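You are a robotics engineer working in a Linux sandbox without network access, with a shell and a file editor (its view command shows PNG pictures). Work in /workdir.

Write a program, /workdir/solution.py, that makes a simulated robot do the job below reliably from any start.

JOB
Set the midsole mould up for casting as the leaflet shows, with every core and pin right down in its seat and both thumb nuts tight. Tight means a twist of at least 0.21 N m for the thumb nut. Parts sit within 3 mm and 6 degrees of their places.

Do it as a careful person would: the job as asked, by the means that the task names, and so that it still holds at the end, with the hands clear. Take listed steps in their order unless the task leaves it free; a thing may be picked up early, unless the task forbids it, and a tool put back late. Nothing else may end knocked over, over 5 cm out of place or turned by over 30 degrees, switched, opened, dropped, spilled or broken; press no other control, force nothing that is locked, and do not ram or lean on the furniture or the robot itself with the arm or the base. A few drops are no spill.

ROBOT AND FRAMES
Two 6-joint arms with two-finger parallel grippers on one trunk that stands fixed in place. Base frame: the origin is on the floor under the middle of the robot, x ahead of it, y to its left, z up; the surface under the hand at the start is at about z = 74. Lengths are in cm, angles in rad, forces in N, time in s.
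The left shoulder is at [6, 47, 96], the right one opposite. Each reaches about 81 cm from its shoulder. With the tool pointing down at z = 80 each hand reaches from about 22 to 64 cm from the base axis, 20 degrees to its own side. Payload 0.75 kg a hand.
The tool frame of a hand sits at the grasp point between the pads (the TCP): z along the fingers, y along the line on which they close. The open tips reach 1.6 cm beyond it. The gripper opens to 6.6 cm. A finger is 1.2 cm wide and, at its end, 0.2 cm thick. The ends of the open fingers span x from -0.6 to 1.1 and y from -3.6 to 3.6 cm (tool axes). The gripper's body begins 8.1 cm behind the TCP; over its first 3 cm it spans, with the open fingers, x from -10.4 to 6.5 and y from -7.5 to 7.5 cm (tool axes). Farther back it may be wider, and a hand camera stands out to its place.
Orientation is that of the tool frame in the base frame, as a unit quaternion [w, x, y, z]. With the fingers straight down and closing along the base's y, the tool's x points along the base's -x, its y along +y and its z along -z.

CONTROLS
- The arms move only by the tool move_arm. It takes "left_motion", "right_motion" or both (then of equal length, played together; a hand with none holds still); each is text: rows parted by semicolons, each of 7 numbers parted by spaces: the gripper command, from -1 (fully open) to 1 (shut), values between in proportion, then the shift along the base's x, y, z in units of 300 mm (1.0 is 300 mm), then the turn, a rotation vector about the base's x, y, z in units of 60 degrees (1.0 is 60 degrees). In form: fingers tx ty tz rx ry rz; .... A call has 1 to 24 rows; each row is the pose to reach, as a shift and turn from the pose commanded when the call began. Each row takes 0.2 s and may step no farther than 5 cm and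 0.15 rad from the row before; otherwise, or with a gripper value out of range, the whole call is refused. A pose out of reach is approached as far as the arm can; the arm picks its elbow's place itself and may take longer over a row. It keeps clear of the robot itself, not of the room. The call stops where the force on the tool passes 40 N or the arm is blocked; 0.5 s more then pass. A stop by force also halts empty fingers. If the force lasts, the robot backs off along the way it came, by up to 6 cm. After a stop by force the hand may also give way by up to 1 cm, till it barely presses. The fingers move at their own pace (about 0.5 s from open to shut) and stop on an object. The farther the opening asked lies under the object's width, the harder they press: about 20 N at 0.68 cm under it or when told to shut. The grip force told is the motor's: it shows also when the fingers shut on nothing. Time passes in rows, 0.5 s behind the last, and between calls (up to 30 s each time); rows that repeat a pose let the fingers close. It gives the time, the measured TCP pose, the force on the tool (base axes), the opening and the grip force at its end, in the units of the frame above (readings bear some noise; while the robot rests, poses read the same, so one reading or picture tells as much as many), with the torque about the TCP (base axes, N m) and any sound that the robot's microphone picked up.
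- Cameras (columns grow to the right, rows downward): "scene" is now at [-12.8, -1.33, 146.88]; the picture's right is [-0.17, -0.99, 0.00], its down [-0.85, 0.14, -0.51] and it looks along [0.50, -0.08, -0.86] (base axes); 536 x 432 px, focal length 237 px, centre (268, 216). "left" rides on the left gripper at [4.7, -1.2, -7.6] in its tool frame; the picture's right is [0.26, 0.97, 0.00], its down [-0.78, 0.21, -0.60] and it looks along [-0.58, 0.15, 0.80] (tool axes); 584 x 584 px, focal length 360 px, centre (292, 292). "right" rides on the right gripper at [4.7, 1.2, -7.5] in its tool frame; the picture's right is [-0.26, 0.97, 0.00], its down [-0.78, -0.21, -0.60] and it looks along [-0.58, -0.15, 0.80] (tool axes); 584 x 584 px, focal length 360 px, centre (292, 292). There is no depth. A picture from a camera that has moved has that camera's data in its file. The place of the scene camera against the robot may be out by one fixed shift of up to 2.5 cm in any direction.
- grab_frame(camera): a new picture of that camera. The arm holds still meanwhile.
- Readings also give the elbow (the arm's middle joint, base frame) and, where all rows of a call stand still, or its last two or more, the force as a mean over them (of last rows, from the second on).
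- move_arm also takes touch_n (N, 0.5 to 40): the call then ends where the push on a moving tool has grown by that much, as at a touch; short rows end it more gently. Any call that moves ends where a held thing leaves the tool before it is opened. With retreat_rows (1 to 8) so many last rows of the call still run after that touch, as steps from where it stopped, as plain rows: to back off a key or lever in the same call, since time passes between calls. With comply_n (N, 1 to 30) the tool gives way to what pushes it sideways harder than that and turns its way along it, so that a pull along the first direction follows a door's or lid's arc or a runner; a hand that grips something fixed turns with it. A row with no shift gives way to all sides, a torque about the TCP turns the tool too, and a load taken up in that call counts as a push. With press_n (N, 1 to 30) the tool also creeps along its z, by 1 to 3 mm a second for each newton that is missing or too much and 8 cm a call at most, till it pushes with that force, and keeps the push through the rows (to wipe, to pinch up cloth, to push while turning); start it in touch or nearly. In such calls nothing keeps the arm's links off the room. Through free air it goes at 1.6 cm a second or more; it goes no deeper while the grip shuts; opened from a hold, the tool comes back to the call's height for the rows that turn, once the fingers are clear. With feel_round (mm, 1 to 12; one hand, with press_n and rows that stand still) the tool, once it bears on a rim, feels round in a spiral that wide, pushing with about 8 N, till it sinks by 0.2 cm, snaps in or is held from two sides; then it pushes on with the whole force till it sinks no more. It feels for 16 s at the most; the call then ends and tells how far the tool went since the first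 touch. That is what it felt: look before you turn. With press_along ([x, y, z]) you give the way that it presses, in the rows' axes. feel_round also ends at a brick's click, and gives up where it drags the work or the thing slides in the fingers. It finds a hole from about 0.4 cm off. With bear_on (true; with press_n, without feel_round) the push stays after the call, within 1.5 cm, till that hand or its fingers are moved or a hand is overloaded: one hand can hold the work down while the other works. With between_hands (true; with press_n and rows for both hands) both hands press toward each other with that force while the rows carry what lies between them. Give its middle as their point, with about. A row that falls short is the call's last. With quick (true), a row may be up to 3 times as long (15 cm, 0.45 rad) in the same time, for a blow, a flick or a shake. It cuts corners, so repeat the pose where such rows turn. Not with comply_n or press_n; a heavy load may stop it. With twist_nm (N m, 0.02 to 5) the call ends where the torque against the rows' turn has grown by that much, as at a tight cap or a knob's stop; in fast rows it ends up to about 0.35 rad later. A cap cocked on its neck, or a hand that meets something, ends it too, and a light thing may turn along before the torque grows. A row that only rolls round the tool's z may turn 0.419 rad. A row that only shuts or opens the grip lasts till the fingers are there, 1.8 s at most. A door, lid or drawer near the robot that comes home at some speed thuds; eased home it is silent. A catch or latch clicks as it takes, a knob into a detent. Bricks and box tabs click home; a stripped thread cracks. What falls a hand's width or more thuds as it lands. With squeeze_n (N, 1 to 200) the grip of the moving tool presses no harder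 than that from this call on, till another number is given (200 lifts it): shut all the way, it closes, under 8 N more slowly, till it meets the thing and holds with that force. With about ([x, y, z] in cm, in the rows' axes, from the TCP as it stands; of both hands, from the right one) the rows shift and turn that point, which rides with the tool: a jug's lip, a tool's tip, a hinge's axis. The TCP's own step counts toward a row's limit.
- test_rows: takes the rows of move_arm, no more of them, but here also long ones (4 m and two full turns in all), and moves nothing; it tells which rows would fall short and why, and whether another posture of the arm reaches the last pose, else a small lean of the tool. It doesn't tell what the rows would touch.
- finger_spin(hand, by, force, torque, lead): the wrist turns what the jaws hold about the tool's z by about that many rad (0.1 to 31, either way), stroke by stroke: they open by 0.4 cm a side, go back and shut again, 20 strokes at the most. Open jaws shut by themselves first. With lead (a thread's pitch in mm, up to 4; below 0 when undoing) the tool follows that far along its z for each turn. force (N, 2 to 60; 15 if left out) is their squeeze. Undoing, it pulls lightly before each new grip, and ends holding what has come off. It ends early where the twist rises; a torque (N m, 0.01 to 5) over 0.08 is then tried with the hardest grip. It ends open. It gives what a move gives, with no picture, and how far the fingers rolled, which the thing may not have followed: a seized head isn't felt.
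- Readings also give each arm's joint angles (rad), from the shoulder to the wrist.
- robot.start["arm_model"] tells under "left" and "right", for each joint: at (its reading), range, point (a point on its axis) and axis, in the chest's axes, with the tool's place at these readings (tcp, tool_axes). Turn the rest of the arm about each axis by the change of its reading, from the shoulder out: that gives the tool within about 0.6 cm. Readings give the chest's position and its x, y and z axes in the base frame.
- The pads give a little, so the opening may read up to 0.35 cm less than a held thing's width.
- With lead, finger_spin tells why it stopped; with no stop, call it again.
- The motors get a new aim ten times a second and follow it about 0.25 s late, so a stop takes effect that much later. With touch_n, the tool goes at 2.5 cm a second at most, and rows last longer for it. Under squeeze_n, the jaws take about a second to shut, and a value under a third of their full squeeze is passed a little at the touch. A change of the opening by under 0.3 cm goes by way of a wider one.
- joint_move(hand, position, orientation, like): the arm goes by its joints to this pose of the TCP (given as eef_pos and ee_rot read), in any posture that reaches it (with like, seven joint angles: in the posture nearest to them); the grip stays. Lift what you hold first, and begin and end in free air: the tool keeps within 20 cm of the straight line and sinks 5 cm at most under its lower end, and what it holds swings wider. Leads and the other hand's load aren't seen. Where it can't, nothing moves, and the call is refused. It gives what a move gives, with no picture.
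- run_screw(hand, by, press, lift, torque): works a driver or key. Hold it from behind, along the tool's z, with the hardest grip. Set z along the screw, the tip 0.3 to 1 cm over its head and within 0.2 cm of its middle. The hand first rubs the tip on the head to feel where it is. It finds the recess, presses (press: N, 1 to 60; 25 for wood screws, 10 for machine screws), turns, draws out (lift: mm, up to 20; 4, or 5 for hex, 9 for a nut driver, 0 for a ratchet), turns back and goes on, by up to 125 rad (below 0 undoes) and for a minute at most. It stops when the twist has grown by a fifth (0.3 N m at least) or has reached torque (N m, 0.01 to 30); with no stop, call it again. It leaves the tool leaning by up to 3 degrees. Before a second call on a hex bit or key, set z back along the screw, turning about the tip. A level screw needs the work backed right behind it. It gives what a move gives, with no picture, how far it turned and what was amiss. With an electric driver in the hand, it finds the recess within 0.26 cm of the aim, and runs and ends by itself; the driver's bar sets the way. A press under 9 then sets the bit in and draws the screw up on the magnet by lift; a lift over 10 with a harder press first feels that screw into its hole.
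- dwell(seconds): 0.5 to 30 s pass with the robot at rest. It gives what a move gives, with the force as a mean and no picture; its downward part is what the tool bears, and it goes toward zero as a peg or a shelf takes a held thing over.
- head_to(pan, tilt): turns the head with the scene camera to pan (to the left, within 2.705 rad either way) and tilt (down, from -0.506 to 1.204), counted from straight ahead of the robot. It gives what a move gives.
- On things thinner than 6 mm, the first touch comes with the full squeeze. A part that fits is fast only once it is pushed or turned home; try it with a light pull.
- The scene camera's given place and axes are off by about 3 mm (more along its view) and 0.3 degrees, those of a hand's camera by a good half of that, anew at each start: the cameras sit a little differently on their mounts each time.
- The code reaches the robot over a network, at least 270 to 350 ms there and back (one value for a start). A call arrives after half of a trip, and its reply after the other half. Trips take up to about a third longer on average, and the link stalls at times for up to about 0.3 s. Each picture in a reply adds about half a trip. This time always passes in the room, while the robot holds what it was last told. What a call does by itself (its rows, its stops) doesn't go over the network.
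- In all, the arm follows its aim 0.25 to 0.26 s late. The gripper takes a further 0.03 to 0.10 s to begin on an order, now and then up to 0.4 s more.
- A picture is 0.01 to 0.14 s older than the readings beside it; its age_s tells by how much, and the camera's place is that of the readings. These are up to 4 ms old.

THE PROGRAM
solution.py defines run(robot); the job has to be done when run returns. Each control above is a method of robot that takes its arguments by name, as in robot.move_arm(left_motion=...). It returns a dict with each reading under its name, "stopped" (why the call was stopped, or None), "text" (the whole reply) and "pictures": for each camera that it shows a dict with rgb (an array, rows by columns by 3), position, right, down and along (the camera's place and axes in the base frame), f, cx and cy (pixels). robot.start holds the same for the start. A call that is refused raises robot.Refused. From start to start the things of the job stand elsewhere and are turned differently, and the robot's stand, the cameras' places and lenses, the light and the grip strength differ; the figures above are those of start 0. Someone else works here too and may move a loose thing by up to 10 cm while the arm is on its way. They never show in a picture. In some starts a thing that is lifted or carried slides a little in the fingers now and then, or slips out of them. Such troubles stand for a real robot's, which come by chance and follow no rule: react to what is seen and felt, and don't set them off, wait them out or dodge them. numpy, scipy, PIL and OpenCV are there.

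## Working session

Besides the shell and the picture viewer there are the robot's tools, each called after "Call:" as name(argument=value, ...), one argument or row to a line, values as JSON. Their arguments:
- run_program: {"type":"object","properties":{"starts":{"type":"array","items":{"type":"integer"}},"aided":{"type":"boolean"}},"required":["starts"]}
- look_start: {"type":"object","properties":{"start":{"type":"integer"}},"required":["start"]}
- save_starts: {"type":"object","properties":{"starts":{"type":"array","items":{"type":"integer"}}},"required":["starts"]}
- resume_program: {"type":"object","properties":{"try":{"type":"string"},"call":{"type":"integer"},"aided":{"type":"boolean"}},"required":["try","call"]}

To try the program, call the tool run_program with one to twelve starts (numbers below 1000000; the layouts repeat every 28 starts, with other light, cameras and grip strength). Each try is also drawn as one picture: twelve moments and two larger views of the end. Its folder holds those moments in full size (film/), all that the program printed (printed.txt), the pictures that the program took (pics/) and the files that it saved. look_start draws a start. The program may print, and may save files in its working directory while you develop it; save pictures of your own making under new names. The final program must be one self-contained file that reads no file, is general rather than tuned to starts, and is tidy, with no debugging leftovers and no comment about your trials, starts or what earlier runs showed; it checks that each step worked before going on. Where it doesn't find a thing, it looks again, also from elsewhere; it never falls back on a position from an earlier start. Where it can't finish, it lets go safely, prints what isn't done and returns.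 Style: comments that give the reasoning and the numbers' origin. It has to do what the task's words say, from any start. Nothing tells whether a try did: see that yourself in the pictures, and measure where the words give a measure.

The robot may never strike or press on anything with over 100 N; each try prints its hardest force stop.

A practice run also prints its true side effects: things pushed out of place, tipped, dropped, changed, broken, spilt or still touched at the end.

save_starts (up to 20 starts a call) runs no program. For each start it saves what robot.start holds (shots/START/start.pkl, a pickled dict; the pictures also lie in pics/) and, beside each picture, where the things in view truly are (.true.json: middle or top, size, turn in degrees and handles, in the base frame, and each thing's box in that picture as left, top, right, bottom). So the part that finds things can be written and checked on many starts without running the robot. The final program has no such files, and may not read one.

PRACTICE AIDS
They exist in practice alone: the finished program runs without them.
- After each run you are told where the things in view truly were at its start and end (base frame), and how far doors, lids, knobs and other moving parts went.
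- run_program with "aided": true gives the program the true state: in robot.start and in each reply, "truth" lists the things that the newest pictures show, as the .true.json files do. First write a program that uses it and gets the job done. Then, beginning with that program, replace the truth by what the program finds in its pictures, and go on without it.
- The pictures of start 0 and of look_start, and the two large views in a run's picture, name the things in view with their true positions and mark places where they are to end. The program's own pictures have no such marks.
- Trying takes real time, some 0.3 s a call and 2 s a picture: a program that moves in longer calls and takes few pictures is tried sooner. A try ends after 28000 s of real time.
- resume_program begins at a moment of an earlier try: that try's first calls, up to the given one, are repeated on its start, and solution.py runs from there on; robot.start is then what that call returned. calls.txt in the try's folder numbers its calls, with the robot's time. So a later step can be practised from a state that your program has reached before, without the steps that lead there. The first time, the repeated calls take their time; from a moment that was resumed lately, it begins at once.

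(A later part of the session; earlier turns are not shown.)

View /workdir/view/b.png

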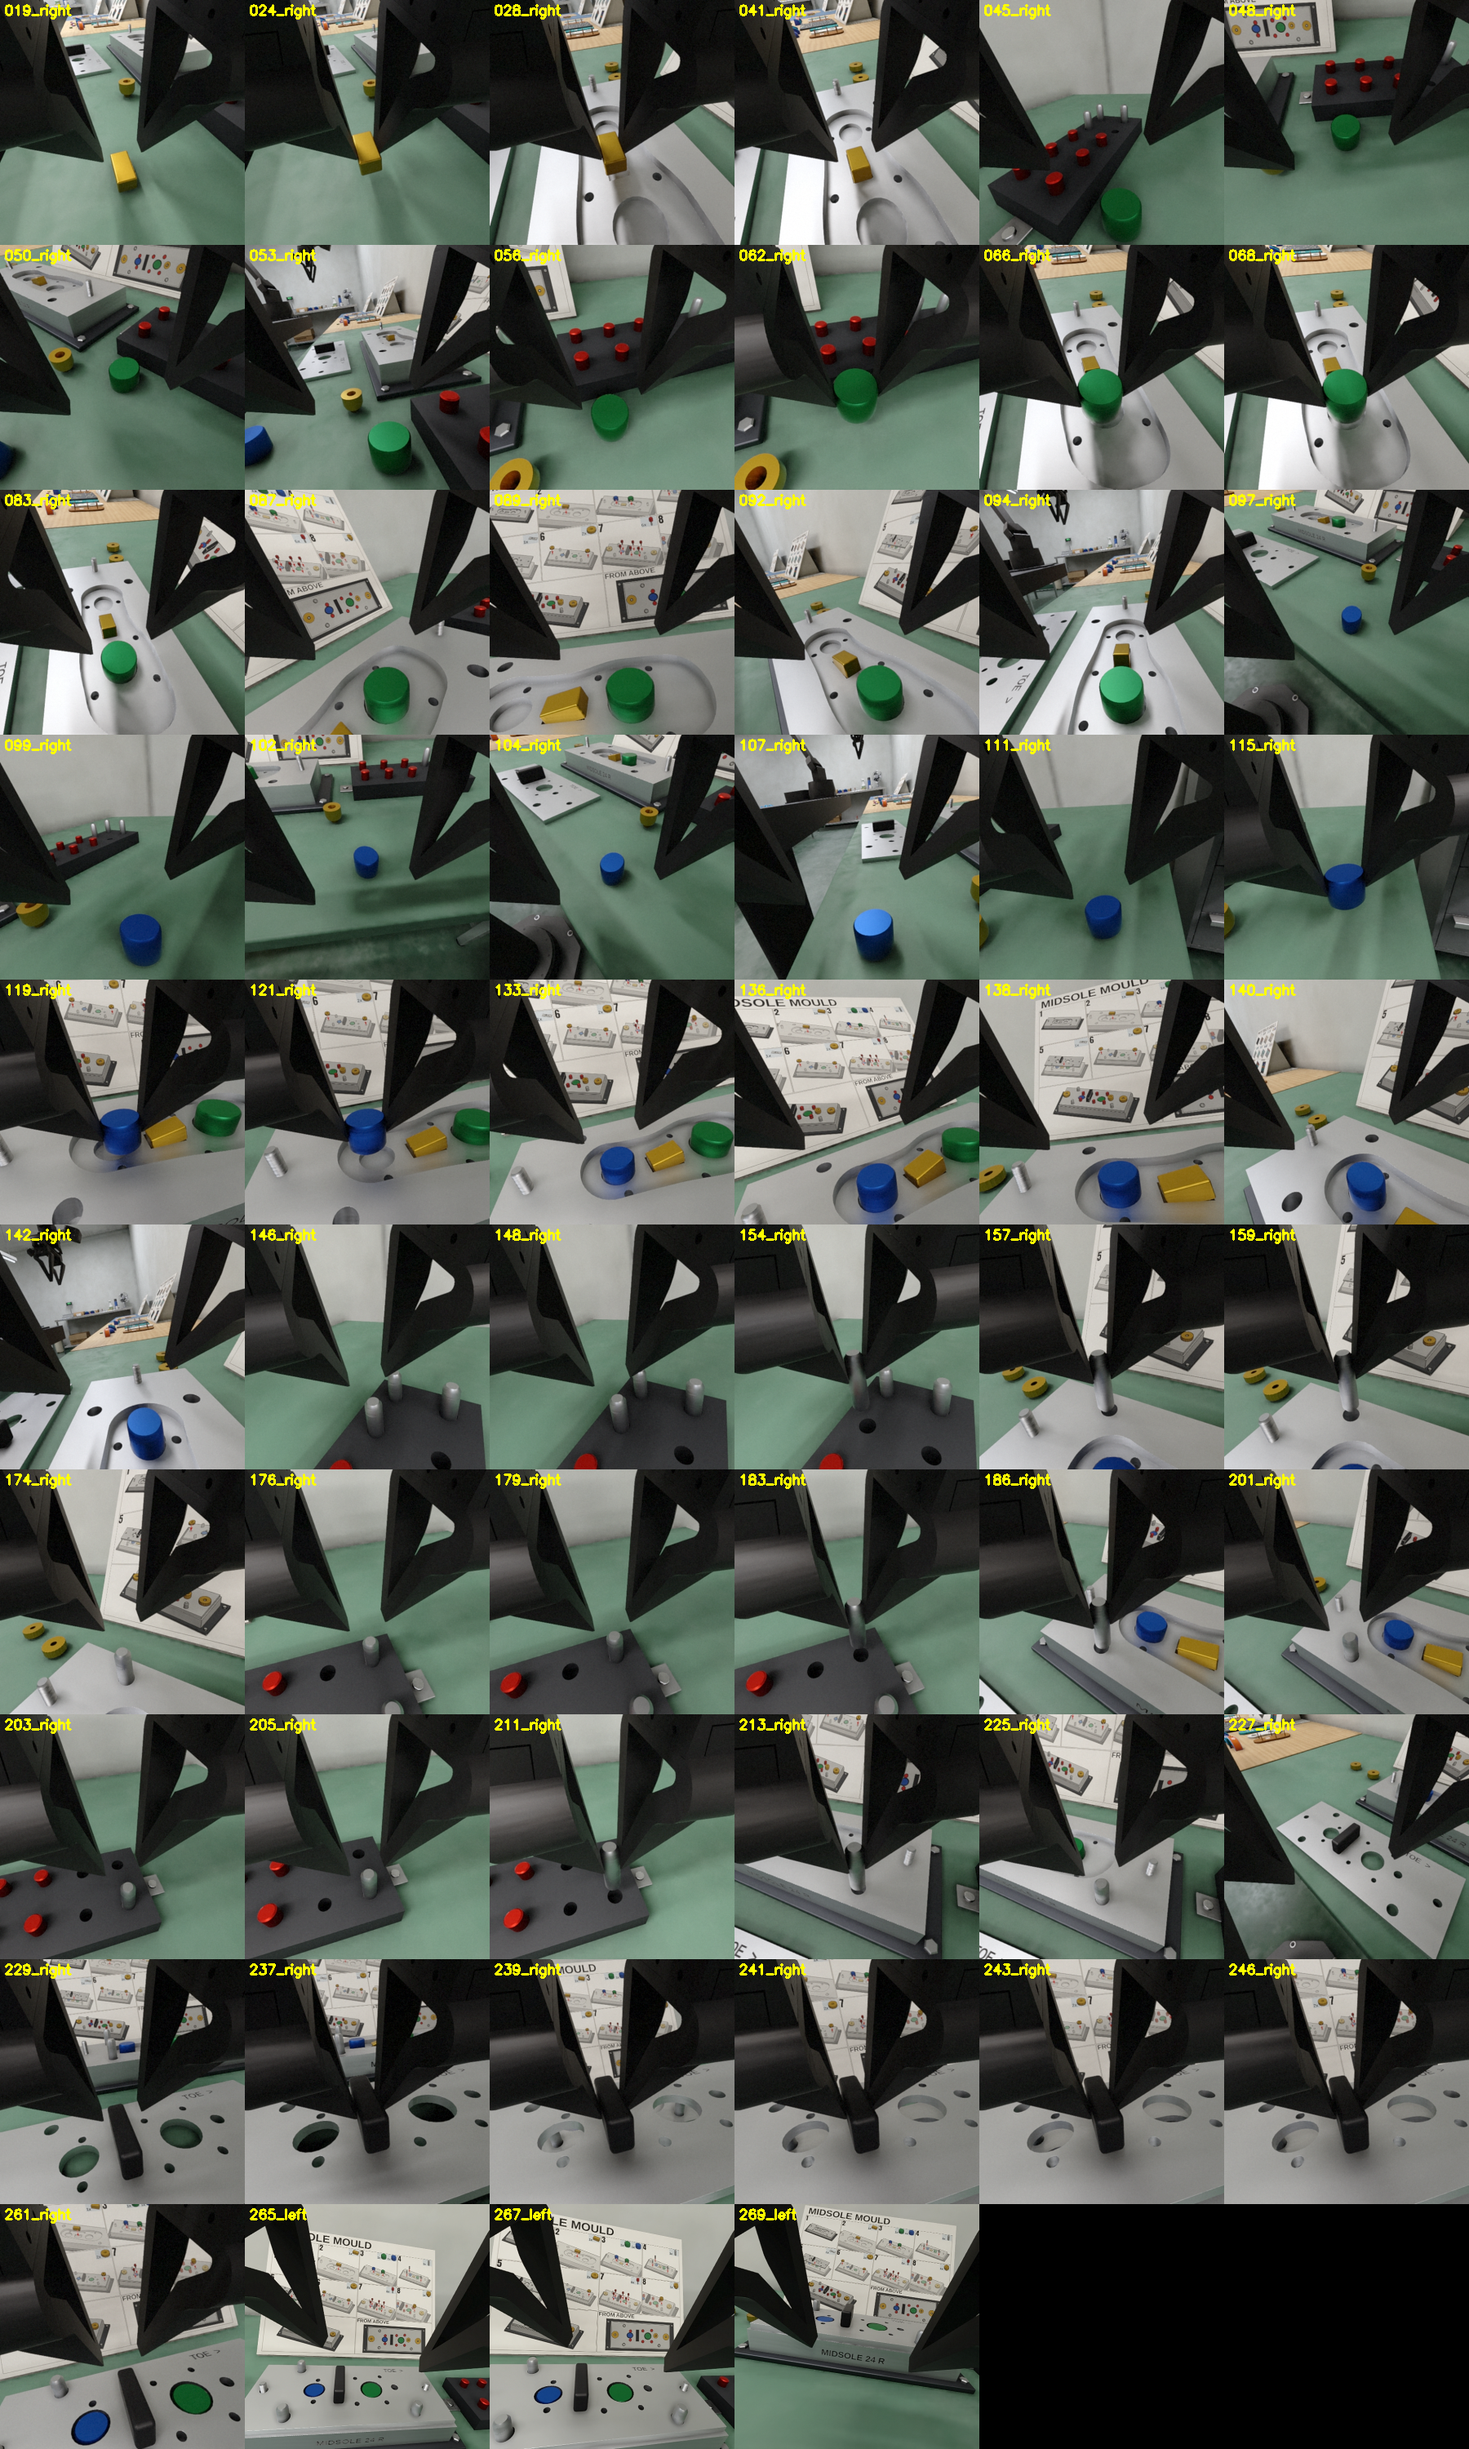

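```bash
cd /workdir; cat dev/build.py; cat dev/dbg.py; cat dev/rp.py; cat dev/endchk.py; ls dev
```

```text
"""build.py [dbg [RUN N]]: concatenates src/*.py (+ dev extras) into solution.py"""
import glob,sys
src=''.join(open(f).read() for f in sorted(glob.glob('/workdir/src/*.py')))
if sys.argv[1:]:
    src+='\n\n'+open('/workdir/dev/spy.py').read()
    if sys.argv[2:]: src+='\nREPLAY=(%r,%s)\n'%(sys.argv[2],sys.argv[3])
    for f in sys.argv[1].split(','): src+='\n'+open('/workdir/dev/'+f+'.py').read()
open('/workdir/solution.py','w').write(src)
compile(src,'solution.py','exec'); print(len(src.splitlines()),'lines')
# ---- development only: tracing
import time as _time
_T = []; _S = {}
def _tr(*a):
    r = _S['robot']; _T.append('%4d %5.0f ' % (r.n, r.log[-1]['out'].get('t', 0)) + ' '.join(str(x) for x in a))
    if _S.get('echo'): print(_T[-1])
def _true(kind, p):
    ts = _S['robot'].things(kind.name)
    if not ts: return ''
    t = min(ts, key=lambda t: np.linalg.norm(np.array(t['centre']) - p)); return 'TRUE %s y%d t%d' % (t['centre'], t['yaw'], t['tilt'])
def _wrap(cls, name, after=None, before=None):
    old = getattr(cls, name)
    def new(self, *a, **k):
        ctx = before(self, *a, **k) if before else None
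        try: out = old(self, *a, **k)
        except Setback as e:
            if not hasattr(e, 'told'): e.told = 1; _tr('SETBACK in', name, ':', str(e)[:150])
            raise
        if after: after(self, out, ctx, *a, **k)
        return out
    setattr(cls, name, new)
def _mm(v): return np.round(np.array(v) * 10, 1)
def _desc(arm, T): return 'tilt%.2f az%.2f st%.1f' % (-np.arcsin(T[2, 0]), np.arctan2(-T[0, 1], T[1, 1]), arm.strain(arm.joints_for(T)))
def _keep(view, what, T):
    _S['robot'].log[view.n].setdefault('fits', []).append((what, inv(view.camera) @ T)); _S['robot'].log[view.n]['depth'] = view.hand.astype(np.float16)
_fit = View.fit
def _fit2(self, shape, *a, **k):
    f = _fit(self, shape, *a, **k); f.shape = shape; self.fits = getattr(self, 'fits', []) + [f]; return f
View.fit = _fit2
def _best(view, shape, since=0):
    fs = [f for f in getattr(view, 'fits', [])[since:] if f.shape == shape]
    f = max(fs, key=lambda f: f.score) if fs else None
    return '%.2f/%d' % (f.share, f.count) if f else '-'
def _looked(s, v, c): v.n = _S['robot'].n
_wrap(Arm, 'look', _looked)
_wrap(Arm, 'learn', lambda s, o, c, view, fit, real, *a: (_tr('   learn', s.side[0], 'rack' if fit.shape is rack_edges else 'mould', '%.2f/%d' % (fit.share, fit.count), 'innov', _mm(c), 'rest', _mm((fit.T - real)[:3, 3])),
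      _keep(view, 'rack' if fit.shape is rack_edges else 'mould' if fit.shape is mould_edges else 'cover plate', fit.T)), lambda s, view, fit, real, *a: (fit.T - real)[:3, 3])
_wrap(Arm, 'measure_mount', lambda s, o, c, v: _tr('   mount', s.mounted, _mm((s.mount - s.given_mount)[:3, 3])))
_wrap(Arm, 'settle', lambda s, o, c, point, goal, *a: _tr('   settle', _mm(c[1] - goal), '->', _mm(apply(s.tool, point) - goal), _S['robot'].n - c[0], 'F', s.force), lambda s, point, *a: (_S['robot'].n, apply(s.tool, point)))
_wrap(Arm, 'shift', lambda s, o, c, point, *goals, **k: k.get('bear') and _tr('   push' if len(goals) < 4 else '   circle', _mm(apply(s.tool, point) - goals[-1]), 'goal z %.2f' % goals[-1][2], 'F', s.force, 'w', s.width, _true(s.load.kind, apply(s.tool, point)) if s.load else ''))
_wrap(Arm, 'grip', lambda s, o, c, w: w == 0 and _tr('   shut', s.width, s.reading[s.side + '_gripper_force']))
_wrap(Arm, 'send')
_wrap(Arm, 'follow', lambda s, o, c, *a, **k: k.get('bear') and _tr('   turn', 'w', s.width, 'T', s.reading[s.side + '_ft_torque'], 'F', s.force, (s.reading['stopped'] or '')[:20], _true(NUT, apply(s.tool, TIP))))
_wrap(Bench, 'measure', lambda s, o, c, view, part, *a: (_tr('   measure', part.kind.name, o, _best(view, part.kind.edges), 'moved', _mm((part.T - c)[:3, 3]), 'at', part.T[:3, 3].round(1), 'yaw %.1f+-%.1f' % (np.degrees(yaw_of(part.T)), np.degrees(part.yaw_doubt)), _true(part.kind, part.middle)), _keep(view, part.kind.name, part.T)), lambda s, view, part, *a: part.T)
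def _noticed(s, o, c, view):
    for p in c:
        if p not in s.parts: _tr('   gone', p.kind.name, p.T[:3, 3].round(1))
    for p in s.parts:
        if p not in c:
            _tr('   new', p.kind.name, p.T[:3, 3].round(1), 'yaw %.0f lean %.0f' % (np.degrees(yaw_of(p.T)), np.degrees(lean_of(p.T))), '' if p.vague else _true(p.kind, p.middle))
            if not p.vague: _keep(view, p.kind.name, p.T)
_wrap(Bench, 'notice', _noticed, lambda s, view: list(s.parts))
_wrap(Bench, 'lay_out', lambda s, o, c, v, w: _tr('layout', o, *[(T[:3, 3].round(1), round(np.degrees(yaw_of(T)), 1)) for T in (s.mould, s.rack, s.leaflet) if T is not None]))
_wrap(Hands, 'see_load', lambda s, o, c, view: (_tr('   load', _best(view, s.arm.load.kind.edges), 'SLID' if s.arm.gripped is not c else '', 'vs grip', _mm((s.arm.held - c)[:3, 3]), 'lean %.1f yaw %.1f' % (np.degrees(lean_of(s.arm.load.T)), np.degrees(yaw_of(s.arm.load.T))), _true(s.arm.load.kind, s.arm.load.middle)), _keep(view, s.arm.load.kind.name, s.arm.load.T)), lambda s, v: s.arm.gripped)
_wrap(Hands, 'take', None, lambda s, m: _tr('TAKE', m.part.kind.name, m.arm.side, 'cost %.1f' % m.cost, _desc(m.arm, m.part.T @ m.take_turn @ m.grip), '|', _desc(m.arm, m.goal @ m.grip), 'tip', apply(m.grip, TIP).round(1), '' if m.final else 'RELAY %s' % m.goal[:2, 3].round()))
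_wrap(Hands, 'insert', lambda s, o, c, g, d: _tr(' inserted'), lambda s, g, d: _tr(' insert at', (inv(s.bench.mould) @ g)[:3, 3].round(1)))
_wrap(Hands, 'views_of', None, lambda s, p, *a: _tr(' views of', np.round(p, 1), a))
_wrap(Job, 'height_in', lambda s, o, c, view, seat, *a: (_tr('   height', seat.kind.name, None if o is None else round(o * 10, 1), _best(view, seat.kind.edges, c), 'yaw %.1f' % np.degrees(yaw_of(inv(s.bench.mould) @ seat.part.T)), _true(seat.kind, seat.part.middle)), _keep(view, seat.kind.name, s.seen @ seat.part.T)), lambda s, view, seat, *a: len(getattr(view, 'fits', [])))
for _n in ('rack_up', 'lower', 'lay', 'overview', 'calibrate', 'recover', 'tighten', 'wrench', 'sweep', 'confirm', 'find', 'study', 'survey'):
    _wrap(Job, _n, None, (lambda n: lambda s, *a, **k: _tr(' ' + n) if n not in ('find', 'study', 'confirm', 'sweep') else None)(_n))
_run = run
def _job(robot):
    _S['robot'] = robot; t = _time.process_time()
    try: _run(robot)
    finally:
        open('trace.txt', 'w').write('\n'.join(_T) + '\n'); print('calls', robot.n, 'cpu %.0f' % (_time.process_time() - t), 'setbacks', sum('SETBACK' in l for l in _T))
run = spied(_job, REPLAY if 'REPLAY' in globals() else None)
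_wrap(Hands, 'sink', lambda s, o, c, t, d: _tr('  sink', s.arm.load.kind.name, o, _S['robot'].n - c), lambda s, t, d: (_tr('  mouth at %.2f floor %.2f' % (t[2] + d, t[2]), 'give', s.arm.give(s.arm.held[:3, 3]).round(2), 'reach %.0f' % s.arm.outreach(s.arm.q)), _S['robot'].n)[1])

_wrap(View, 'oval_yaw', lambda s, o, c, kind, T: _tr('   oval', None if o is None else round(np.degrees(o), 1), 'dist %.1f slant %.2f az %.0f' % (np.linalg.norm(c), np.arccos(-unit(c)[2]), np.degrees(np.arctan2(c[1], c[0]))), _true(kind, T[:3, 3])), lambda s, kind, T: T[:3, 3] + 2.2 * UP - s.camera[:3, 3])
def _made(s, o, c, views, lump):
    _tr('   make_out', lump.kind.name, lump.middle.round(1), 'views', [v.n for v in views]); _noticed(s, o, c, views[0])
_wrap(Bench, 'make_out', _made, lambda s, *a: list(s.parts))
_wrap(Bench, 'notice_guide', lambda s, o, c, view, points: _noticed(s, o, c, view), lambda s, *a: list(s.parts))
"""rp.py RUN [N]: offline replay"""
import sys,os; os.chdir('/tmp'); exec(compile(open('/workdir/solution.py').read(),'/workdir/solution.py','exec'))
_S['echo']=len(sys.argv)>3
try: _job(Spy(None,(sys.argv[1],int(sys.argv[2]) if sys.argv[2:] else None)))
except EndOfLog: print('end of log')
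except AssertionError as e: print('diverged',e)
"""endchk.py RUN: last true pose seen at each seat (aided logs)"""
import glob,pickle,sys,numpy as np
SE=[('arch core',(-1.4,-.2),77.0),('ball core',(2.9,0),77.5),('heel core',(-5.2,0),77.5)]+[('guide pin',p,78.2) for p in [(-7.8,3.9),(8.2,-3.9),(-7.8,-3.9)]]+[('thumb nut',p,79.3) for p in[(-11.6,0),(11.6,0)]]+[('core pin',p,78.2) for p in [(-5.0,1.79),(0.6,2.16),(4.7,2.53),(-5.0,-1.94),(0.6,-2.41),(4.7,-2.33)]]+[('sprue bush',(6.6,.3),79.0),('cover plate',(0,0),79.4)]
for d in sorted(glob.glob('/workdir/runs/'+sys.argv[1]+'*')):
    L=pickle.load(open(d+'/log.pkl','rb')); TT=[]
    for e in L:
        T=e['out'].get('truth'); TT.append((T['things'] if isinstance(T,dict) else T) or [])
    pl=[t for T in TT for t in T if t['name']=='cover plate'][-1]['centre']
    x=round((pl[0]-3.5)/5)*5+3.5; y=round((pl[1]+7)/5)*5-7; out=[]
    for name,(a,b),z in SE:
        p=np.array([x+b,y-a]); got=[(n,t) for n,T in enumerate(TT) for t in T if t['name']==name and np.linalg.norm(t['centre'][:2]-p)<1.5]
        if not got: out.append(name+' NONE'); continue
        n,t=got[-1]; off=np.linalg.norm(t['centre'][:2]-p); dy=abs((t['yaw']+180)%180-90) if name in('arch core','ball core','heel core','cover plate') else 0
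        if off>0.22 or abs(t['centre'][2]-z)>0.11 or t['tilt']%180>2 or dy>2: out.append('%s n%d off %.2f z%.1f t%d dyaw %d'%(name,n,off,t['centre'][2],t['tilt'],dy))
    print(d[-12:],len(L),out or 'all seated')
a10.py
a3.py
a4.py
a5.py
a6.py
a7.py
a8.py
a9.py
b1.py
b2.py
b3.py
b4.py
b5.py
b6.py
b7.py
b8.py
ba.py
ba1.py
ba2.py
ba3.py
base0.py
build.py
c1.py
c2.py
calls.py
col.py
ctx.sh
dbg.py
e1.py
e2.py
e3.py
e4.py
e5.py
e6.py
e7.py
e8.py
e9.py
ed.py
endchk.py
er1.py
er2.py
er3.py
err.pkl
f1.py
f2.py
g1.py
g2.py
g3.py
g4.py
g5.py
g6.py
g7.py
h1.py
j1.py
j2.py
j3.py
j4.py
j5.py
k1.py
kin.py
lastpics.py
lib.py
m1.py
m2.py
m3.py
m5.py
m6.py
models.py
mont.py
mould.json
mv.py
o1.py
o2.py
o3.py
o4.py
o5.py
o6.py
p1.py
p2.py
p3.py
p4.py
plate.json
q1.py
q2.py
q3.py
q4.py
r1.py
r2.py
range.py
rec.py
rec2.py
rp.py
s1.py
s2.py
seatpics.py
spy.py
st.py
t1.py
t2.py
t3.py
t4.py
t4b.py
t5.py
t6.py
t7.py
trk.py
unused.py
v1.py
v2.py
v3.py
x0.py
x1.py
x2.py
x3.py
x4.py
x5.py
x6.py
x7.py
x8.py
y1.py
y2.py
y3.py
z1.py
```

```bash
cd /workdir; cat src/30_vision.py; sed -n 1,60p src/20_shapes.py
```

```text
# ---------------------------------------------------------------- fitting shapes to pictures

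class Fit:
    """A shape's pose as found in a picture, how many edge points were matched, and how many were in sight. The score
    tells rival fits apart; info is what the picture tells of a twist in the shape's frame (an inverse covariance)."""

    def __init__(self, T, count=0.0, in_sight=0.0, score=0.0, info=None):
        self.T, self.count, self.in_sight, self.score, self.info = T, count, in_sight, score, info
        self.share = count / max(in_sight, 1.0)


class View:
    """One picture, with the pose of its camera (x to the right, y down, z ahead)."""

    CELL = 3                # px; coarseness of the map of what stands in the way
    NARROW = ((4, 1.0), (2.5, 0.9), (2.5, 0.9))          # rounds of (search reach, blur), px
    WIDE = ((14, 2.5), (8, 1.8), (5, 1.2)) + NARROW[1:]

    def __init__(self, picture):
        self.rgb = picture["rgb"].astype(np.float32)
        self.f = picture["f"]
        self.centre = np.array([picture["cx"], picture["cy"]]) - 0.5
        self.size = np.array(self.rgb.shape[1::-1])
        axes = np.array([picture["right"], picture["down"], picture["along"]]).T
        self.camera = pose(picture["position"], Rotation.from_matrix(axes).as_matrix())
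        self.blurs, self.hues = {}, None
        u, v = np.meshgrid(*(np.arange(1, n + 1, self.CELL) for n in self.size))
        self.cells = self.rays(np.dstack([u, v]))
        self.hand = np.full(u.shape, 1e3, np.float32)
        self.depth = self.hand

    def rays(self, pixels):
        flat = (pixels - self.centre) / self.f
        return np.concatenate([flat, np.ones(flat.shape[:-1] + (1,))], -1)

    def pixels(self, points):
        """Where points given in the camera's frame show."""
        return points[..., :2] / np.maximum(points[..., 2:], 0.5) * self.f + self.centre

    def project(self, points):
        return self.pixels(apply(inv(self.camera), points))

    def on_level(self, pixels, height):
        rays = self.rays(np.asarray(pixels, float)) @ self.camera[:3, :3].T
        return self.camera[:3, 3] + rays * (height - self.camera[2, 3]) / np.minimum(rays[..., 2:], -1e-3)

    def inside(self, pixels, border=4):
        return ((pixels > border) & (pixels < self.size - 1 - border)).all(-1)

    def depth_of(self, solids):
        """The depth at which the solids begin, cell by cell and widened by one cell."""
        depth = np.full(self.hand.shape, 1e3, np.float32)
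        for solid in solids:
            solid = solid.at(inv(self.camera))
            window = np.s_[:, :]
            if solid.points[:, 2].max() < 0.5:
                continue
            if solid.points[:, 2].min() > 0.5:
                cells = self.pixels(solid.points) / self.CELL
                low, high = np.maximum(cells.min(0), 0).astype(int), np.maximum(cells.max(0) + 2, 0).astype(int)
                window = np.s_[low[1]:high[1], low[0]:high[0]]
            if depth[window].size:
                depth[window] = np.minimum(depth[window], solid.hit(np.zeros(3), self.cells[window]))
        return cv2.erode(depth, np.ones((3, 3)))

    def blocked_by(self, solids):
        """Names what may stand in front of the shapes looked for next, besides the hand."""
        self.depth = np.minimum(self.hand, self.depth_of(solids))

    def in_sight(self, pixels, depth):
        cell = np.clip(pixels / self.CELL, 0, np.array(self.depth.shape[::-1]) - 1).astype(int)
        return self.depth[cell[..., 1], cell[..., 0]] > depth - 0.1

    def blurred(self, sigma):
        if sigma not in self.blurs:
            self.blurs[sigma] = cv2.GaussianBlur(self.rgb, (0, 0), sigma)
        return self.blurs[sigma]

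    def colours(self, pixels, sigma):
        return cv2.remap(self.blurred(sigma), pixels.astype(np.float32), None, cv2.INTER_LINEAR,
                         borderMode=cv2.BORDER_REPLICATE)

    def lay(self, M, table):
        """Pixels, unit normals (toward the stronger side) and depths of the edges of a shape at M in the camera."""
        points = apply(M, table[:, :3])
        pixels = self.pixels(points)
        along, toward = (self.pixels(points + 0.01 * table[:, k:k + 3] @ M[:3, :3].T) - pixels for k in (3, 6))
        normals = unit(np.c_[-along[:, 1], along[:, 0]])
        return pixels, normals * np.sign((toward * normals).sum(1))[:, None], points[:, 2]

    def seek(self, table, pixels, normals, depth, reach, sigma):
        """Searches across each edge for a step of its colour. Gives the step's distance and its contrast."""
        pitch = max(0.5, sigma / 2)
        count = int(reach / pitch) + 2
        offsets = np.arange(-count, count + 1) * pitch
        track = pixels[:, None] + offsets[:, None] * normals[:, None]
        beside = 1.5 * max(sigma, 1) * np.c_[-normals[:, 1], normals[:, 0]][:, None]
        rgb = sum(self.colours(track + k * beside, sigma) for k in (-1, 0, 1)) / 3
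        level = np.einsum("nkc,nc->nk", rgb, table[:, 9:12])
        rise = (level[:, 2:] - level[:, :-2]) * (sigma + 0.6) / (2 * pitch)
        rise = np.where(table[:, 13:] > 0, np.abs(rise), rise)
        # A step counts against the brightness around it, so that dim pictures do as well as bright ones.
        contrast = rise / (rgb[:, 1:-1].mean(-1) + 25)
        peak = np.zeros(rise.shape, bool)
        peak[:, 1:-1] = (rise[:, 1:-1] >= rise[:, :-2]) & (rise[:, 1:-1] > rise[:, 2:])
        contrast = np.maximum(contrast, 0) * (peak & self.in_sight(track[:, 1:-1], depth[:, None]))
        offsets = offsets[1:-1]
        liking = contrast / (contrast + 0.06) * np.exp(-0.5 * (offsets / (0.8 * reach)) ** 2)
        rows, best = np.arange(len(table)), np.clip(liking.argmax(1), 1, len(offsets) - 2)
        before, top, after = (rise[rows, best + k] for k in (-1, 0, 1))
        fraction = np.clip(0.5 * (before - after) / np.minimum(before - 2 * top + after, -1e-6), -0.5, 0.5)
        # Mere shading rises just as much some pixels to either side.
        shading = np.minimum(*(rise[rows, np.clip(best + k, 0, len(offsets) - 1)] for k in (-5, 5)))
        sharp = np.clip(1 - shading / np.maximum(top, 1e-6), 0, 1)
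        return offsets[best] + pitch * fraction, contrast[rows, best] * sharp

    def sightings(self, shape, T, reach, sigma):
        """The edge points of a shape at T that are in sight: their table, and in the picture their normals, where
        they were found and with what contrast."""
        M = inv(self.camera) @ T
        table = shape(inv(M)[:3, 3])
        pixels, normals, depth = self.lay(M, table)
        seen = (depth > 2) & self.inside(pixels) & self.in_sight(pixels, depth)
        if seen.sum() < 10:
            return []
        offset, contrast = self.seek(table[seen], pixels[seen], normals[seen], depth[seen], reach, sigma)
        return [(self, table[seen], normals[seen], pixels[seen] + offset[:, None] * normals[seen], contrast)]

    def misses(self, T, table, normals, found):
        """How far edge points were found from where they would show at T, and how a twist of T changes that."""
        M = inv(self.camera) @ T
        points = apply(M, table[:, :3])
        slope = np.c_[normals, -(normals * points[:, :2]).sum(1) / points[:, 2]] * self.f / points[:, 2:] @ M[:3, :3]
        return np.c_[((found - self.pixels(points)) * normals).sum(1), slope, np.cross(table[:, :3], slope)]

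    def fit(self, shape, expected, cov, start=None, rounds=WIDE, others=()):
        """Moves a shape until its edges lie on those of this picture and of any others. shape(eye) gives its edges
        as seen from a place in its own frame; expected and cov say what is known of its pose beforehand."""
        T, prior = expected if start is None else start, np.linalg.inv(cov)
        for reach, sigma in rounds:
            seen = [sighting for view in (self, *others) for sighting in view.sightings(shape, T, reach, sigma)]
            if not seen:
                return Fit(T)
            weights = np.concatenate([table[:, 12] for _, table, *_ in seen])
            contrast = np.concatenate([contrast for *_, contrast in seen])
            # Grain alone makes contrasts of about 0.008.
            strength, scale = np.clip((contrast - 0.008) / 0.05, 0, 1) * weights, max(0.7, reach / 4)
            for _ in range(5):
                rows = np.vstack([view.misses(T, *points) for view, *points, _ in seen])
                miss, jacobian = rows[:, 0], rows[:, 1:]
                # Neighbouring points err alike, so each counts as if it were twice as noisy as the scale.
                weight = strength / (1 + (miss / scale) ** 2) ** 2 / (2 * scale) ** 2
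                info = jacobian.T @ (jacobian * weight[:, None])
                pull = jacobian.T @ (weight * miss) - prior @ untwist(inv(expected) @ T)
                T = T @ twist(np.linalg.solve(info + prior, pull))
        matched = np.abs(miss) < 1.3
        score = (matched * contrast / (contrast + 0.1) - 0.2) @ weights
        return Fit(T, strength @ matched, weights.sum(), score, info)

    def match(self, table, poses, sigma):
        """How well the edges lie on steps of their colour, for each of many poses."""
        M = inv(self.camera) @ poses
        points = np.einsum("kij,nj->kni", M[:, :3, :3], table[:, :3]) + M[:, None, :3, 3]
        pixels = self.pixels(points)
        along, toward = (self.pixels(points + 0.01 * np.einsum("kij,nj->kni", M[:, :3, :3], table[:, k:k + 3]))
                         - pixels for k in (3, 6))
        normals = unit(np.dstack([-along[..., 1], along[..., 0]]))
        normals *= np.sign((toward * normals).sum(-1))[..., None] * sigma
        strong, weak = self.colours(pixels + normals, sigma), self.colours(pixels - normals, sigma)
        rise = ((strong - weak) * table[:, 9:12]).sum(-1) / ((strong + weak).mean(-1) / 2 + 25)
        rise = np.where(table[:, 13] > 0, np.abs(rise), rise)
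        seen = self.inside(pixels) & self.in_sight(pixels, points[..., 2])
        return (rise / (np.abs(rise) + 0.15) * seen) @ table[:, 12] / table[:, 12].sum()

    def best_of(self, shape, poses, sigma, count, unlike, others=()):
        """The few poses that match best and differ from each other by at least so many cm."""
        poses, score = np.array(poses), 0.0
        for view in (self, *others):
            table = shape(apply(inv(poses[len(poses) // 2]), view.camera[:3, 3]))
            table = table[::max(1, len(table) // 160)]
            score += np.concatenate([view.match(table, poses[k:k + 1000], sigma) for k in range(0, len(poses), 1000)])
        corners = np.einsum("kij,nj->kni", poses[:, :3, :3], table[::8, :3]) + poses[:, None, :3, 3]
        chosen = []
        for _ in range(count):
            best = score.argmax()
            chosen.append(poses[best])
            score = np.where(np.linalg.norm(corners - corners[best], axis=-1).max(1) < unlike, -1, score)
        return chosen

    def best_fit(self, shape, expected, cov, starts, rounds=WIDE):
        return max((self.fit(shape, expected, cov, start, rounds) for start in starts), key=lambda fit: fit.score)

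    def find(self, shape, expected, cov, swing):
        """As fit, for a shape that may show up to swing (rad) away from where it is expected."""
        steps = np.arange(-swing, swing + 1e-6, 0.014)
        turns = [(a, b, c) for a in steps for b in steps for c in np.arange(-0.08, 0.09, 0.04)]
        poses = np.tile(np.eye(4), (len(turns), 1, 1))
        poses[:, :3, :3] = Rotation.from_rotvec(turns).as_matrix()
        poses = self.camera @ poses @ inv(self.camera) @ expected
        return self.best_fit(shape, expected, cov, [expected] + self.best_of(shape, poses, 3.5, 6, 1.0))

    def in_fingers(self, kind, tool, gripped):
        """Fits the part in the fingers, and tells whether it has slid between the pads. Where it was gripped is
        known better than one picture can tell, so that is given up only for a clearly better fit."""
        pivot = pose(TIP - 0.4 * UP)
        expected, A = tool @ gripped, adjoint(inv(gripped) @ pivot)
        firm = A @ spread(0.08, 0.05, 0.08, 0.01, 0.015, 0.02) @ A.T
        fit = self.fit(kind.edges, expected, firm, rounds=self.WIDE[1:])
        steps = np.arange(-0.96, 1.0, 0.12)
        shifts = np.array([pose((x, 0, z)) for x in steps for z in steps])
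        leans = np.array([pivot @ twist((0, 0, 0, 0, lean, 0)) @ inv(pivot) for lean in np.arange(-0.48, 0.5, 0.12)])
        poses = (tool @ shifts[:, None] @ leans @ gripped).reshape(-1, 4, 4)
        blur, rounds = (3.0, self.WIDE) if kind is PLATE else (1.0, self.WIDE[2:])
        slid = self.best_fit(kind.edges, expected, A @ spread(0.4, 0.06, 0.4, 0.015, 0.15, 0.03) @ A.T,
                             [expected] + self.best_of(kind.edges, poses, blur, 8, 0.15), rounds)
        return (slid, True) if slid.score > fit.score + 0.06 * fit.in_sight + 1 else (fit, False)

    def oval_yaw(self, kind, T):
        """The turn of an upright oval core; None if too little of it shows. Its length and width differ by only a
        millimetre, and its walls mirror the bench, so this goes by the rim of its top face alone. The rim is found
        in linear light, where blur doesn't shift it, and not where the chamfer shows under 3 px wide."""
        light = cv2.GaussianBlur((self.rgb / 255) ** 2.2, (0, 0), 0.6)
        table = ring(0, 0, kind.height, *kind.rim[:, :2].max(0), 120)
        offsets, rows = np.arange(-3.5, 3.51, 0.25), np.arange(len(table))
        for reach in (2.0, 1.5, 1.2):
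            M, rim = inv(self.camera) @ T, table[:, :3]
            pixels, normals, depth = self.lay(M, table)

            def shown(shift):
                return ((self.pixels(apply(M, rim + shift)) - pixels) * normals).sum(1)

            track, beside = pixels[:, None] + offsets[:, None] * normals[:, None], normals[:, None, ::-1] * (-1, 1)
            profile = sum(cv2.remap(light, np.float32(track + k * beside), None, cv2.INTER_CUBIC)
                          for k in (-1, 0, 1)) / 3
            step = profile[:, 20:25].mean(1) - profile[:, 4:9].mean(1)
            rise = ((profile[:, 2:] - profile[:, :-2]) * unit(step)[:, None]).sum(-1)
            best = np.clip((rise * (np.abs(offsets[1:-1]) <= reach)).argmax(1), 1, len(offsets) - 4)
            before, top, after = (rise[rows, best + k] for k in (-1, 0, 1))
            fraction = np.clip(0.5 * (before - after) / np.minimum(before - 2 * top + after, -1e-9), -0.5, 0.5)
            miss = offsets[best + 1] + 0.25 * fraction
            contrast = np.linalg.norm(step, axis=1) / (profile.mean((1, 2)) + 0.006)
            chamfer, seen = shown(0.11 * table[:, 6:9] - 0.23 * UP), self.inside(pixels) & self.in_sight(pixels, depth)
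            if seen.mean() < 0.85:
                return None
            strength = (seen * (top >= np.maximum(before, after)) * contrast ** 2 / (contrast ** 2 + 1.5) *
                        np.where((chamfer < 0) | (chamfer > 3), 1.0, 0.03))
            # The unknowns: shifts in x and y, the turn, the size, and a slight stretch along the line of sight.
            flat, ahead = rim * (1, 1, 0), unit(inv(M)[:3, 3] * (1, 1, 0))
            motions = [*np.eye(3)[:2], np.cross(UP, flat), flat, np.outer(flat @ ahead, ahead)]
            jacobian, x = np.column_stack([100 * shown(0.01 * motion) for motion in motions]), np.zeros(5)
            for _ in range(6):
                weight = 4 * strength / (1 + ((miss - jacobian @ x) / 0.35) ** 2)
                info = jacobian.T @ (jacobian * weight[:, None]) + np.linalg.inv(spread(0.3, 0.3, 1.0, 0.02, 0.002))
                x = np.linalg.solve(info, jacobian.T @ (weight * miss))
            T = T @ upright((x[0], x[1], 0), x[2])
            table[:, :2] *= 1 + x[3]
        return yaw_of(T)

    # ---- colours

    def hue(self, name):
        """The pixels whose hue is nearest to the one named. Those that are nearly black have none, nor has the grey of
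        the rack and the mould's base, which is far darker than the bench."""
        if self.hues is None:
            light = np.log(self.blurred(0.9) + 6)
            ratios = light[..., None, ::2] - light[..., None, 1:2]
            self.hues = np.square(ratios - np.float32(list(HUES.values()))).sum(-1).argmin(-1)
            self.hues[light.max(-1) < np.log(32)] = -1
            light, bench = light.mean(-1), self.hue("bench")
            self.hues[self.hue("steel") & (light < light[bench].sum() / (bench.sum() + 1) - 0.5)] = -1
        return self.hues == list(HUES).index(name)

    def patches(self, mask, least=4):
        """The middle and the area (px) of each connected piece of a mask."""
        _, _, stats, middles = cv2.connectedComponentsWithStats(mask.astype(np.uint8))
        return [(middle, area) for middle, area in zip(middles[1:], stats[1:, cv2.CC_STAT_AREA]) if area >= least]

    def cover(self, solids):
        """The pixels that the solids take up."""
        mask = np.zeros(self.rgb.shape[:2], np.uint8)
        for solid in solids:
            points = apply(inv(self.camera), solid.points)
            if points[:, 2].min() > 0.5:
                cv2.fillConvexPoly(mask, cv2.convexHull((8 * self.pixels(points)).astype(np.int32)), 1, shift=3)
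        return mask > 0

    # ---- the whole bench, from above

    GRID = np.dstack(np.meshgrid(np.arange(10, 95, 0.4), np.arange(-75, 75, 0.4)))

    def from_above(self, image, height):
        pixels = self.project(np.dstack([self.GRID, np.full(self.GRID.shape[:2], height)]))
        return cv2.remap(image, pixels.astype(np.float32), None, cv2.INTER_LINEAR, borderMode=cv2.BORDER_REPLICATE)

    def search(self, shape, level, height, count=12):
        """Likely poses of a shape whose frame lies at this height, from its edges at the given level in that frame.
        They are laid over the view from above in all places and at all turns."""
        table = shape(np.array([0, 0, 1e3]))
        table = table[np.abs(table[:, 2] - level) < 0.01]
        light = np.log(self.from_above(self.blurred(0.8) @ np.float32(GREY), height + level) + 20)
        slopes = np.dstack(np.gradient(cv2.GaussianBlur(light, (0, 0), 1.0))[::-1])
        slopes /= np.linalg.norm(slopes, axis=-1, keepdims=True) + 0.04
        yaws, scores = np.arange(0, 2 * np.pi, np.pi / 45), []
        for yaw in yaws:
            turned, kernel = edges_at(upright((0, 0, 0), yaw), table), np.zeros((121, 121, 2), np.float32)
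            x, y = (turned[:, :2] / 0.4 + 60.5).astype(int).T
            np.add.at(kernel, (y, x), unit(turned[:, 6:8]))
            scores.append(sum(cv2.filter2D(slopes[..., k], -1, kernel[..., k]) for k in (0, 1)))
        scores, poses = np.array(scores), []
        best, turn = scores.max(0), scores.argmax(0)
        for _ in range(count):
            cell = np.unravel_index(best.argmax(), best.shape)
            poses.append(upright((*self.GRID[cell], height), yaws[turn[cell]]))
            best[np.linalg.norm(self.GRID - self.GRID[cell], axis=-1) < 3] = -np.inf
        return poses


# ---------------------------------------------------------------- the things of the job
# Sizes were measured on the things themselves, in pictures from several sides.

BENCH = 74.0                # height of the bench top

# The mould's frame lies in the middle of its top face, with x toward the toe. So does the plate's, once it is on.
MOULD_HEIGHT = 3.8
FLOOR = -0.8                # of the cavity
PLATE_THICKNESS = 0.8
GUIDE_HOLES = [(-7.8, 3.9), (8.2, -3.9), (-7.8, -3.9)]
PIN_HOLES = [(-5.0, 1.79), (0.6, 2.16), (4.7, 2.53), (-5.0, -1.94), (0.6, -2.41), (4.7, -2.33)]
STUDS = [(-11.6, 0.0), (11.6, 0.0)]
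HEEL_SEAT, BALL_SEAT, ARCH_SEAT, SPRUE_HOLE = (-5.2, 0.0), (2.9, 0.0), (-1.4, -0.2), (6.6, 0.3)
CAVITY = CubicSpline(np.arange(22), [
    (-7.99, -0.01), (-7.51, 1.47), (-6.44, 2.3), (-5.21, 2.3), (-3.01, 2.05), (-1.01, 2.1), (0.46, 2.5), (2.3, 2.95),
    (4.49, 2.95), (6.31, 2.7), (7.68, 1.95), (7.98, 0.3), (7.56, -1.23), (6.54, -2.4), (4.99, -2.9), (3.0, -3.13),
    (1.0, -3.04), (-1.5, -2.73), (-4.0, -2.56), (-5.81, -2.47), (-7.35, -1.72), (-7.99, -0.01)], bc_type="periodic")
CAVITY_OUTLINE = CAVITY(np.arange(0, 21, 0.25)).astype(np.float32)

MOULD_BLOCK = box((-13.5, 13.5), (-5.5, 5.5), (-3.0, 0.0))
MOULD_BASE = box((-15.5, 15.5), (-6.5, 6.5), (-MOULD_HEIGHT, -3.0))
# The block again, as a floor and four walls, for what it hides.
MOULD_PIECES = ([box((-13.5, 13.5), (-5.5, 5.5), (-3.0, FLOOR))] +
                [box(x, (-5.5, 5.5), (FLOOR, 0.0)) for x in ((-13.5, -7.9), (7.9, 13.5))] +
                [Solid([(x, y, z) for x, inner in ((-8, heel), (8, toe)) for y in (inner, outer) for z in (FLOOR, 0.0)])
                 for heel, toe, outer in ((2.0, 3.0, 5.5), (-2.3, -3.3, -5.5))])
STUD_SOLIDS = [lathe([(0.42, 0.0), (0.42, 2.0)], sides=10).at(pose((x, y, 0))) for x, y in STUDS]
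PLATE_SLAB = box((-13.2, 13.2), (-5.2, 5.2), (0.0, PLATE_THICKNESS))
PLATE_HANDLE = box((-2.5, -1.1), (-2.4, 2.4), (PLATE_THICKNESS, 3.2))


def cavity_rim():
    """The rim on the side of -y; the other side looks much like the floor behind it."""
    marks = np.arange(10.5, 22.0, 0.25)
    along = unit(CAVITY(marks, 1))
    zero = np.zeros(len(marks))
    return edges(np.c_[CAVITY(marks), zero], np.c_[along, zero], np.c_[-along[:, 1], along[:, 0], zero], weight=0.3)


MOULD_TOP = np.vstack([frame((-13.5, 13.5), (-5.5, 5.5), 0, 0.45, -1), cavity_rim()] +
                      [ring(x, y, 0, 0.62, count=24) for x, y in GUIDE_HOLES])
MOULD_FLOOR = np.vstack([ring(x, y, FLOOR, 0.285, count=12) for x, y in PIN_HOLES] +
                        [ring(*HEEL_SEAT, FLOOR, 1.34, 1.14, 28), ring(*BALL_SEAT, FLOOR, 1.545, 1.44, 28),
                         frame((-2.75, -0.05), (-0.95, 0.55), FLOOR, 0.35)])
MOULD_FOOT = frame((-13.5, 13.5), (-5.5, 5.5), -3.0, 0.9, -1, weight=0.4)
PLATE_TOP = edges_at(pose(UP * PLATE_THICKNESS), np.vstack(
    [frame((-13.2, 13.2), (-5.2, 5.2), 0, 0.45, -1), ring(*SPRUE_HOLE, 0, 0.53),
     ring(*HEEL_SEAT, 0, 1.44, 1.24, 28), ring(*BALL_SEAT, 0, 1.635, 1.535, 28)] +
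    [ring(x, y, 0, 0.635, count=24) for x, y in GUIDE_HOLES] + [ring(x, y, 0, 0.31, count=12) for x, y in PIN_HOLES] +
    [ring(x, y, 0, 0.47) for x, y in STUDS]))
HANDLE_FOOT = frame((-2.4, -1.2), (-2.4, 2.4), PLATE_THICKNESS, 0.5, weight=0.5)
HANDLE_TOP = frame((-2.4, -1.2), (-2.4, 2.4), 3.2, 0.5, weight=0.5)

# The leaflet is an A3 board that leans back on a prop. Its frame lies in the middle of its lower edge, with y behind.
LEAFLET_WEDGE = Solid([(x, y, z) for x in (-21, 21) for y, z in ((0, 0), (13.5, 27.5), (19.3, 0))])
LEAFLET_EDGES = np.vstack([line((-21, 0, 0), (21, 0, 0), UP, 40),
                           line((-21, 13.5, 27.5), (21, 13.5, 27.5), -UP, 20, weight=0.5)] +
                          [line((x, 0, 0), (x, 13.5, 27.5), (-x, 0, 0), 20) for x in (-21, 21)])
```

```bash
cd /workdir; cat dev/spy.py; sed -n '/def measure/,/^    def [a-z_]*(.*/p' src/50_bench.py | head -60; sed -n '/^class Part/,/^class Bench/p' src/50_bench.py; sed -n '/^def viewpoint/,/^def /p' src/60_plan.py; sed -n '/^def resting/,/^def /p' src/*.py; ls -d runs/*/log.pkl | wc -l; ls -d runs/*/log.pkl | tail -70 | cut -d/ -f2 | tr '\n' ' '
```

```text
# ---- development only
import pickle as _pk, glob as _gl, copy as _cp, traceback as _tb
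np.set_printoptions(precision=3, suppress=True, linewidth=200)
def _strip(o):
    o = dict(o); o['pictures'] = {k: {a: b for a, b in p.items() if a != 'rgb'} for k, p in o.get('pictures', {}).items()}
    return o
class _Refused(Exception): pass
class EndOfLog(BaseException): pass
class Spy:
    """Logs every call. With replay=(run prefix, n), the first n calls are answered from that run's log."""
    def __init__(s, robot, replay=None):
        s.robot, s.log, s.n, s.old, s.upto = robot, [], 0, [], 0
        s.Refused = robot.Refused if robot else _Refused
        if replay:
            folder = sorted(_gl.glob('/workdir/runs/' + replay[0] + '*'))[0]
            s.old = _pk.load(open(folder + '/log.pkl', 'rb')); s.upto = len(s.old) - 1 if replay[1] is None else replay[1]
            s.folder = folder
            s.start = s.load(0); s.log.append(s.old[0])
        else:
            s.start = robot.start; s.keep('start', {}, s.start)
    def load(s, n):
        e = s.old[n]; o = _cp.deepcopy(e['out'])
        for k, p in o['pictures'].items(): p['rgb'] = cv2.imdecode(e['jpg'][k], 1)
        return o
    def keep(s, name, kw, out):
        s.log.append(dict(name=name, kw=kw, out=_strip(out), jpg={k: cv2.imencode('.webp', p['rgb'], [cv2.IMWRITE_WEBP_QUALITY, 101])[1] if 0 else cv2.imencode('.png', p['rgb'], [cv2.IMWRITE_PNG_COMPRESSION, 1])[1] for k, p in out.get('pictures', {}).items()}))
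    def __getattr__(s, name):
        def call(**kw):
            if s.n < s.upto:
                s.n += 1
                assert s.old[s.n]['name'] == name, (s.n, s.old[s.n]['name'], name)
                s.log.append(s.old[s.n]); return s.load(s.n)
            if s.robot is None: raise EndOfLog()
            out = getattr(s.robot, name)(**kw); s.n += 1; s.keep(name, kw, out)
            return out
        return call
    def things(s, name):
        for e in s.log[::-1]:
            T = e['out'].get('truth'); T = T['things'] if isinstance(T, dict) else T
            got = [t for t in T or [] if t['name'] == name]
            if got: return got
        return []
    def dump(s): _pk.dump(s.log, open('log.pkl', 'wb'))
def spied(job, replay=None):
    def run(robot):
        spy = Spy(robot, replay)
        try: job(spy)
        except Exception: _tb.print_exc(file=__import__('sys').stdout)
        finally: spy.dump()
    return run
    def measure(self, view, part, doubt, reach=1.2):
        """Fits a loose part anew, up to reach from where it was. Tells whether it was there. One that lies may be
        propped up a little, and less of its outline shows against its shadow."""
        kind, T, lying = part.kind, part.T, abs(part.T[2, 2]) < 0.7
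        view.blocked_by(self.screens(part))
        starts = [T] + view.best_of(kind.edges, scattered(T, reach, reach / 8), 2.0, 3, 0.4)
        cov = doubt + resting(T, part.middle, reach / 2, 0.04, 0.04 if lying else 0.005, part.yaw_doubt)
        fit = view.best_fit(kind.edges, T, cov, starts)
        if fit.share < (0.38 if lying else 0.5):
            return False
        part.T, part.vague = fit.T, False
        return True
class Part:
    def __init__(self, kind, T, vague=False, racked=False):
        self.kind, self.T, self.racked = kind, T, racked
        self.vague = vague          # not yet made out from near by
        self.loose = True           # neither in a hand nor in its seat
        self.yaw_doubt = 0.3
        self.looks = 0              # how often it was looked at in vain
        self.missed = []            # the tool's poses in which it couldn't be taken

    @property
    def middle(self):
        return apply(self.T, self.kind.body.middle)

    @property
    def doubtful(self):
        """A patch of colour on top of the mould is mostly a reflection."""
        return self.kind in LUMPS.values() and self.T[2, 3] > BENCH + 1

    def doubt(self):
        """Has the part made out anew before it is handled."""
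        self.loose, self.vague, self.looks = True, True, 1

    @property
    def hulls(self):
        return [hull.at(self.T) for hull in self.kind.hulls]


def resting(T, centre, shift, height, lean, yaw):
    """A covariance for a shape at T from doubts along and about the bench's axes through a centre."""
    A = adjoint(inv(T) @ pose(centre))
    return A @ spread(shift, shift, height, lean, lean, yaw) @ A.T


def scattered(T, reach, step, yaws=(0.0,)):
    offsets = np.arange(-reach, reach + 1e-6, step)
    return [pose((x, y, 0)) @ pose(T[:3, 3], rotm(UP * yaw) @ T[:3, :3])
            for x in offsets for y in offsets for yaw in yaws]


def levelled(T, height):
    return upright((*T[:2, 3], height), yaw_of(T))


class Bench:
def viewpoint(bench, arm, point, distance, slant=0.8, side=0.0):
    """A cost and a tool pose from which the hand's camera sees a point. The line of sight should lean by slant from
    the vertical and be turned by side from the arm's own bearing."""
    solids, dots, choices = bench.solids(), hand_dots(arm, arm.FULL_WIDTH), []
    for tilt in np.arange(-0.2, 0.9, 0.15):
        for turn in np.arange(-1.5, 1.6, 0.25):
            axes = tool_axes(tilt, arm.bearing(point) + turn)
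            for lower in (0.0, 0.25, 0.45):
                sight = axes @ rotm((0, lower, 0)) @ arm.mount[:3, 2]
                for further in (1.0, 1.12, 1.3, 1.6):
                    choices.append((pose(point - further * distance * sight - axes @ arm.mount[:3, 3], axes),
                                    12 * (np.arccos(-sight[2]) - slant) ** 2 + 3 * (turn - side) ** 2 + lower +
                                    4 * (further - 1)))
    poses, costs = (np.array(column) for column in zip(*choices))
    costs += arm.strain(arm.joints_for(poses))
    blocks = [solid for solid in solids if solid.gap(point) > 0.8]
    for k in np.argsort(costs)[:np.isfinite(costs).sum()]:
        eye = apply(poses[k], arm.mount[:3, 3])
        if (apply(poses[k], dots[0])[:, 2].min() > BENCH + 3 and
                not any(solid.hides(point, eye, 0.6) for solid in blocks) and
                clearance(arm, poses[k], dots, solids) > (1.5 if arm.calibrated else 4.5)):
            return costs[k], poses[k]
    return np.inf, None


def plan_way(bench, arm, goal):
def resting(T, centre, shift, height, lean, yaw):
    """A covariance for a shape at T from doubts along and about the bench's axes through a centre."""
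    A = adjoint(inv(T) @ pose(centre))
    return A @ spread(shift, shift, height, lean, lean, yaw) @ A.T


def scattered(T, reach, step, yaws=(0.0,)):
115
026_start4 026_start6 026_start7 026_start9 027_start11 027_start12 027_start16 027_start20 027_start21 027_start24 027_start26 027_start27 027_start3 027_start4 027_start5 027_start8 028_start0 028_start1 028_start12 028_start2 028_start20 028_start21 028_start24 028_start26 028_start27 028_start6 028_start7 028_start8 029_start122 029_start31 029_start32 029_start33 029_start37 029_start39 029_start41 029_start42 029_start43 029_start44 029_start47 029_start49 030_start17 030_start18 030_start22 030_start23 030_start25 030_start29 030_start35 030_start36 030_start48 030_start55 030_start67 030_start77 031_start29 032_start23 032_start29 032_start48 032_start57 033_start309 033_start315 033_start316 033_start319 033_start320 033_start324 033_start326 033_start327 033_start328 033_start332 033_start333 033_start335 034_start326 
```

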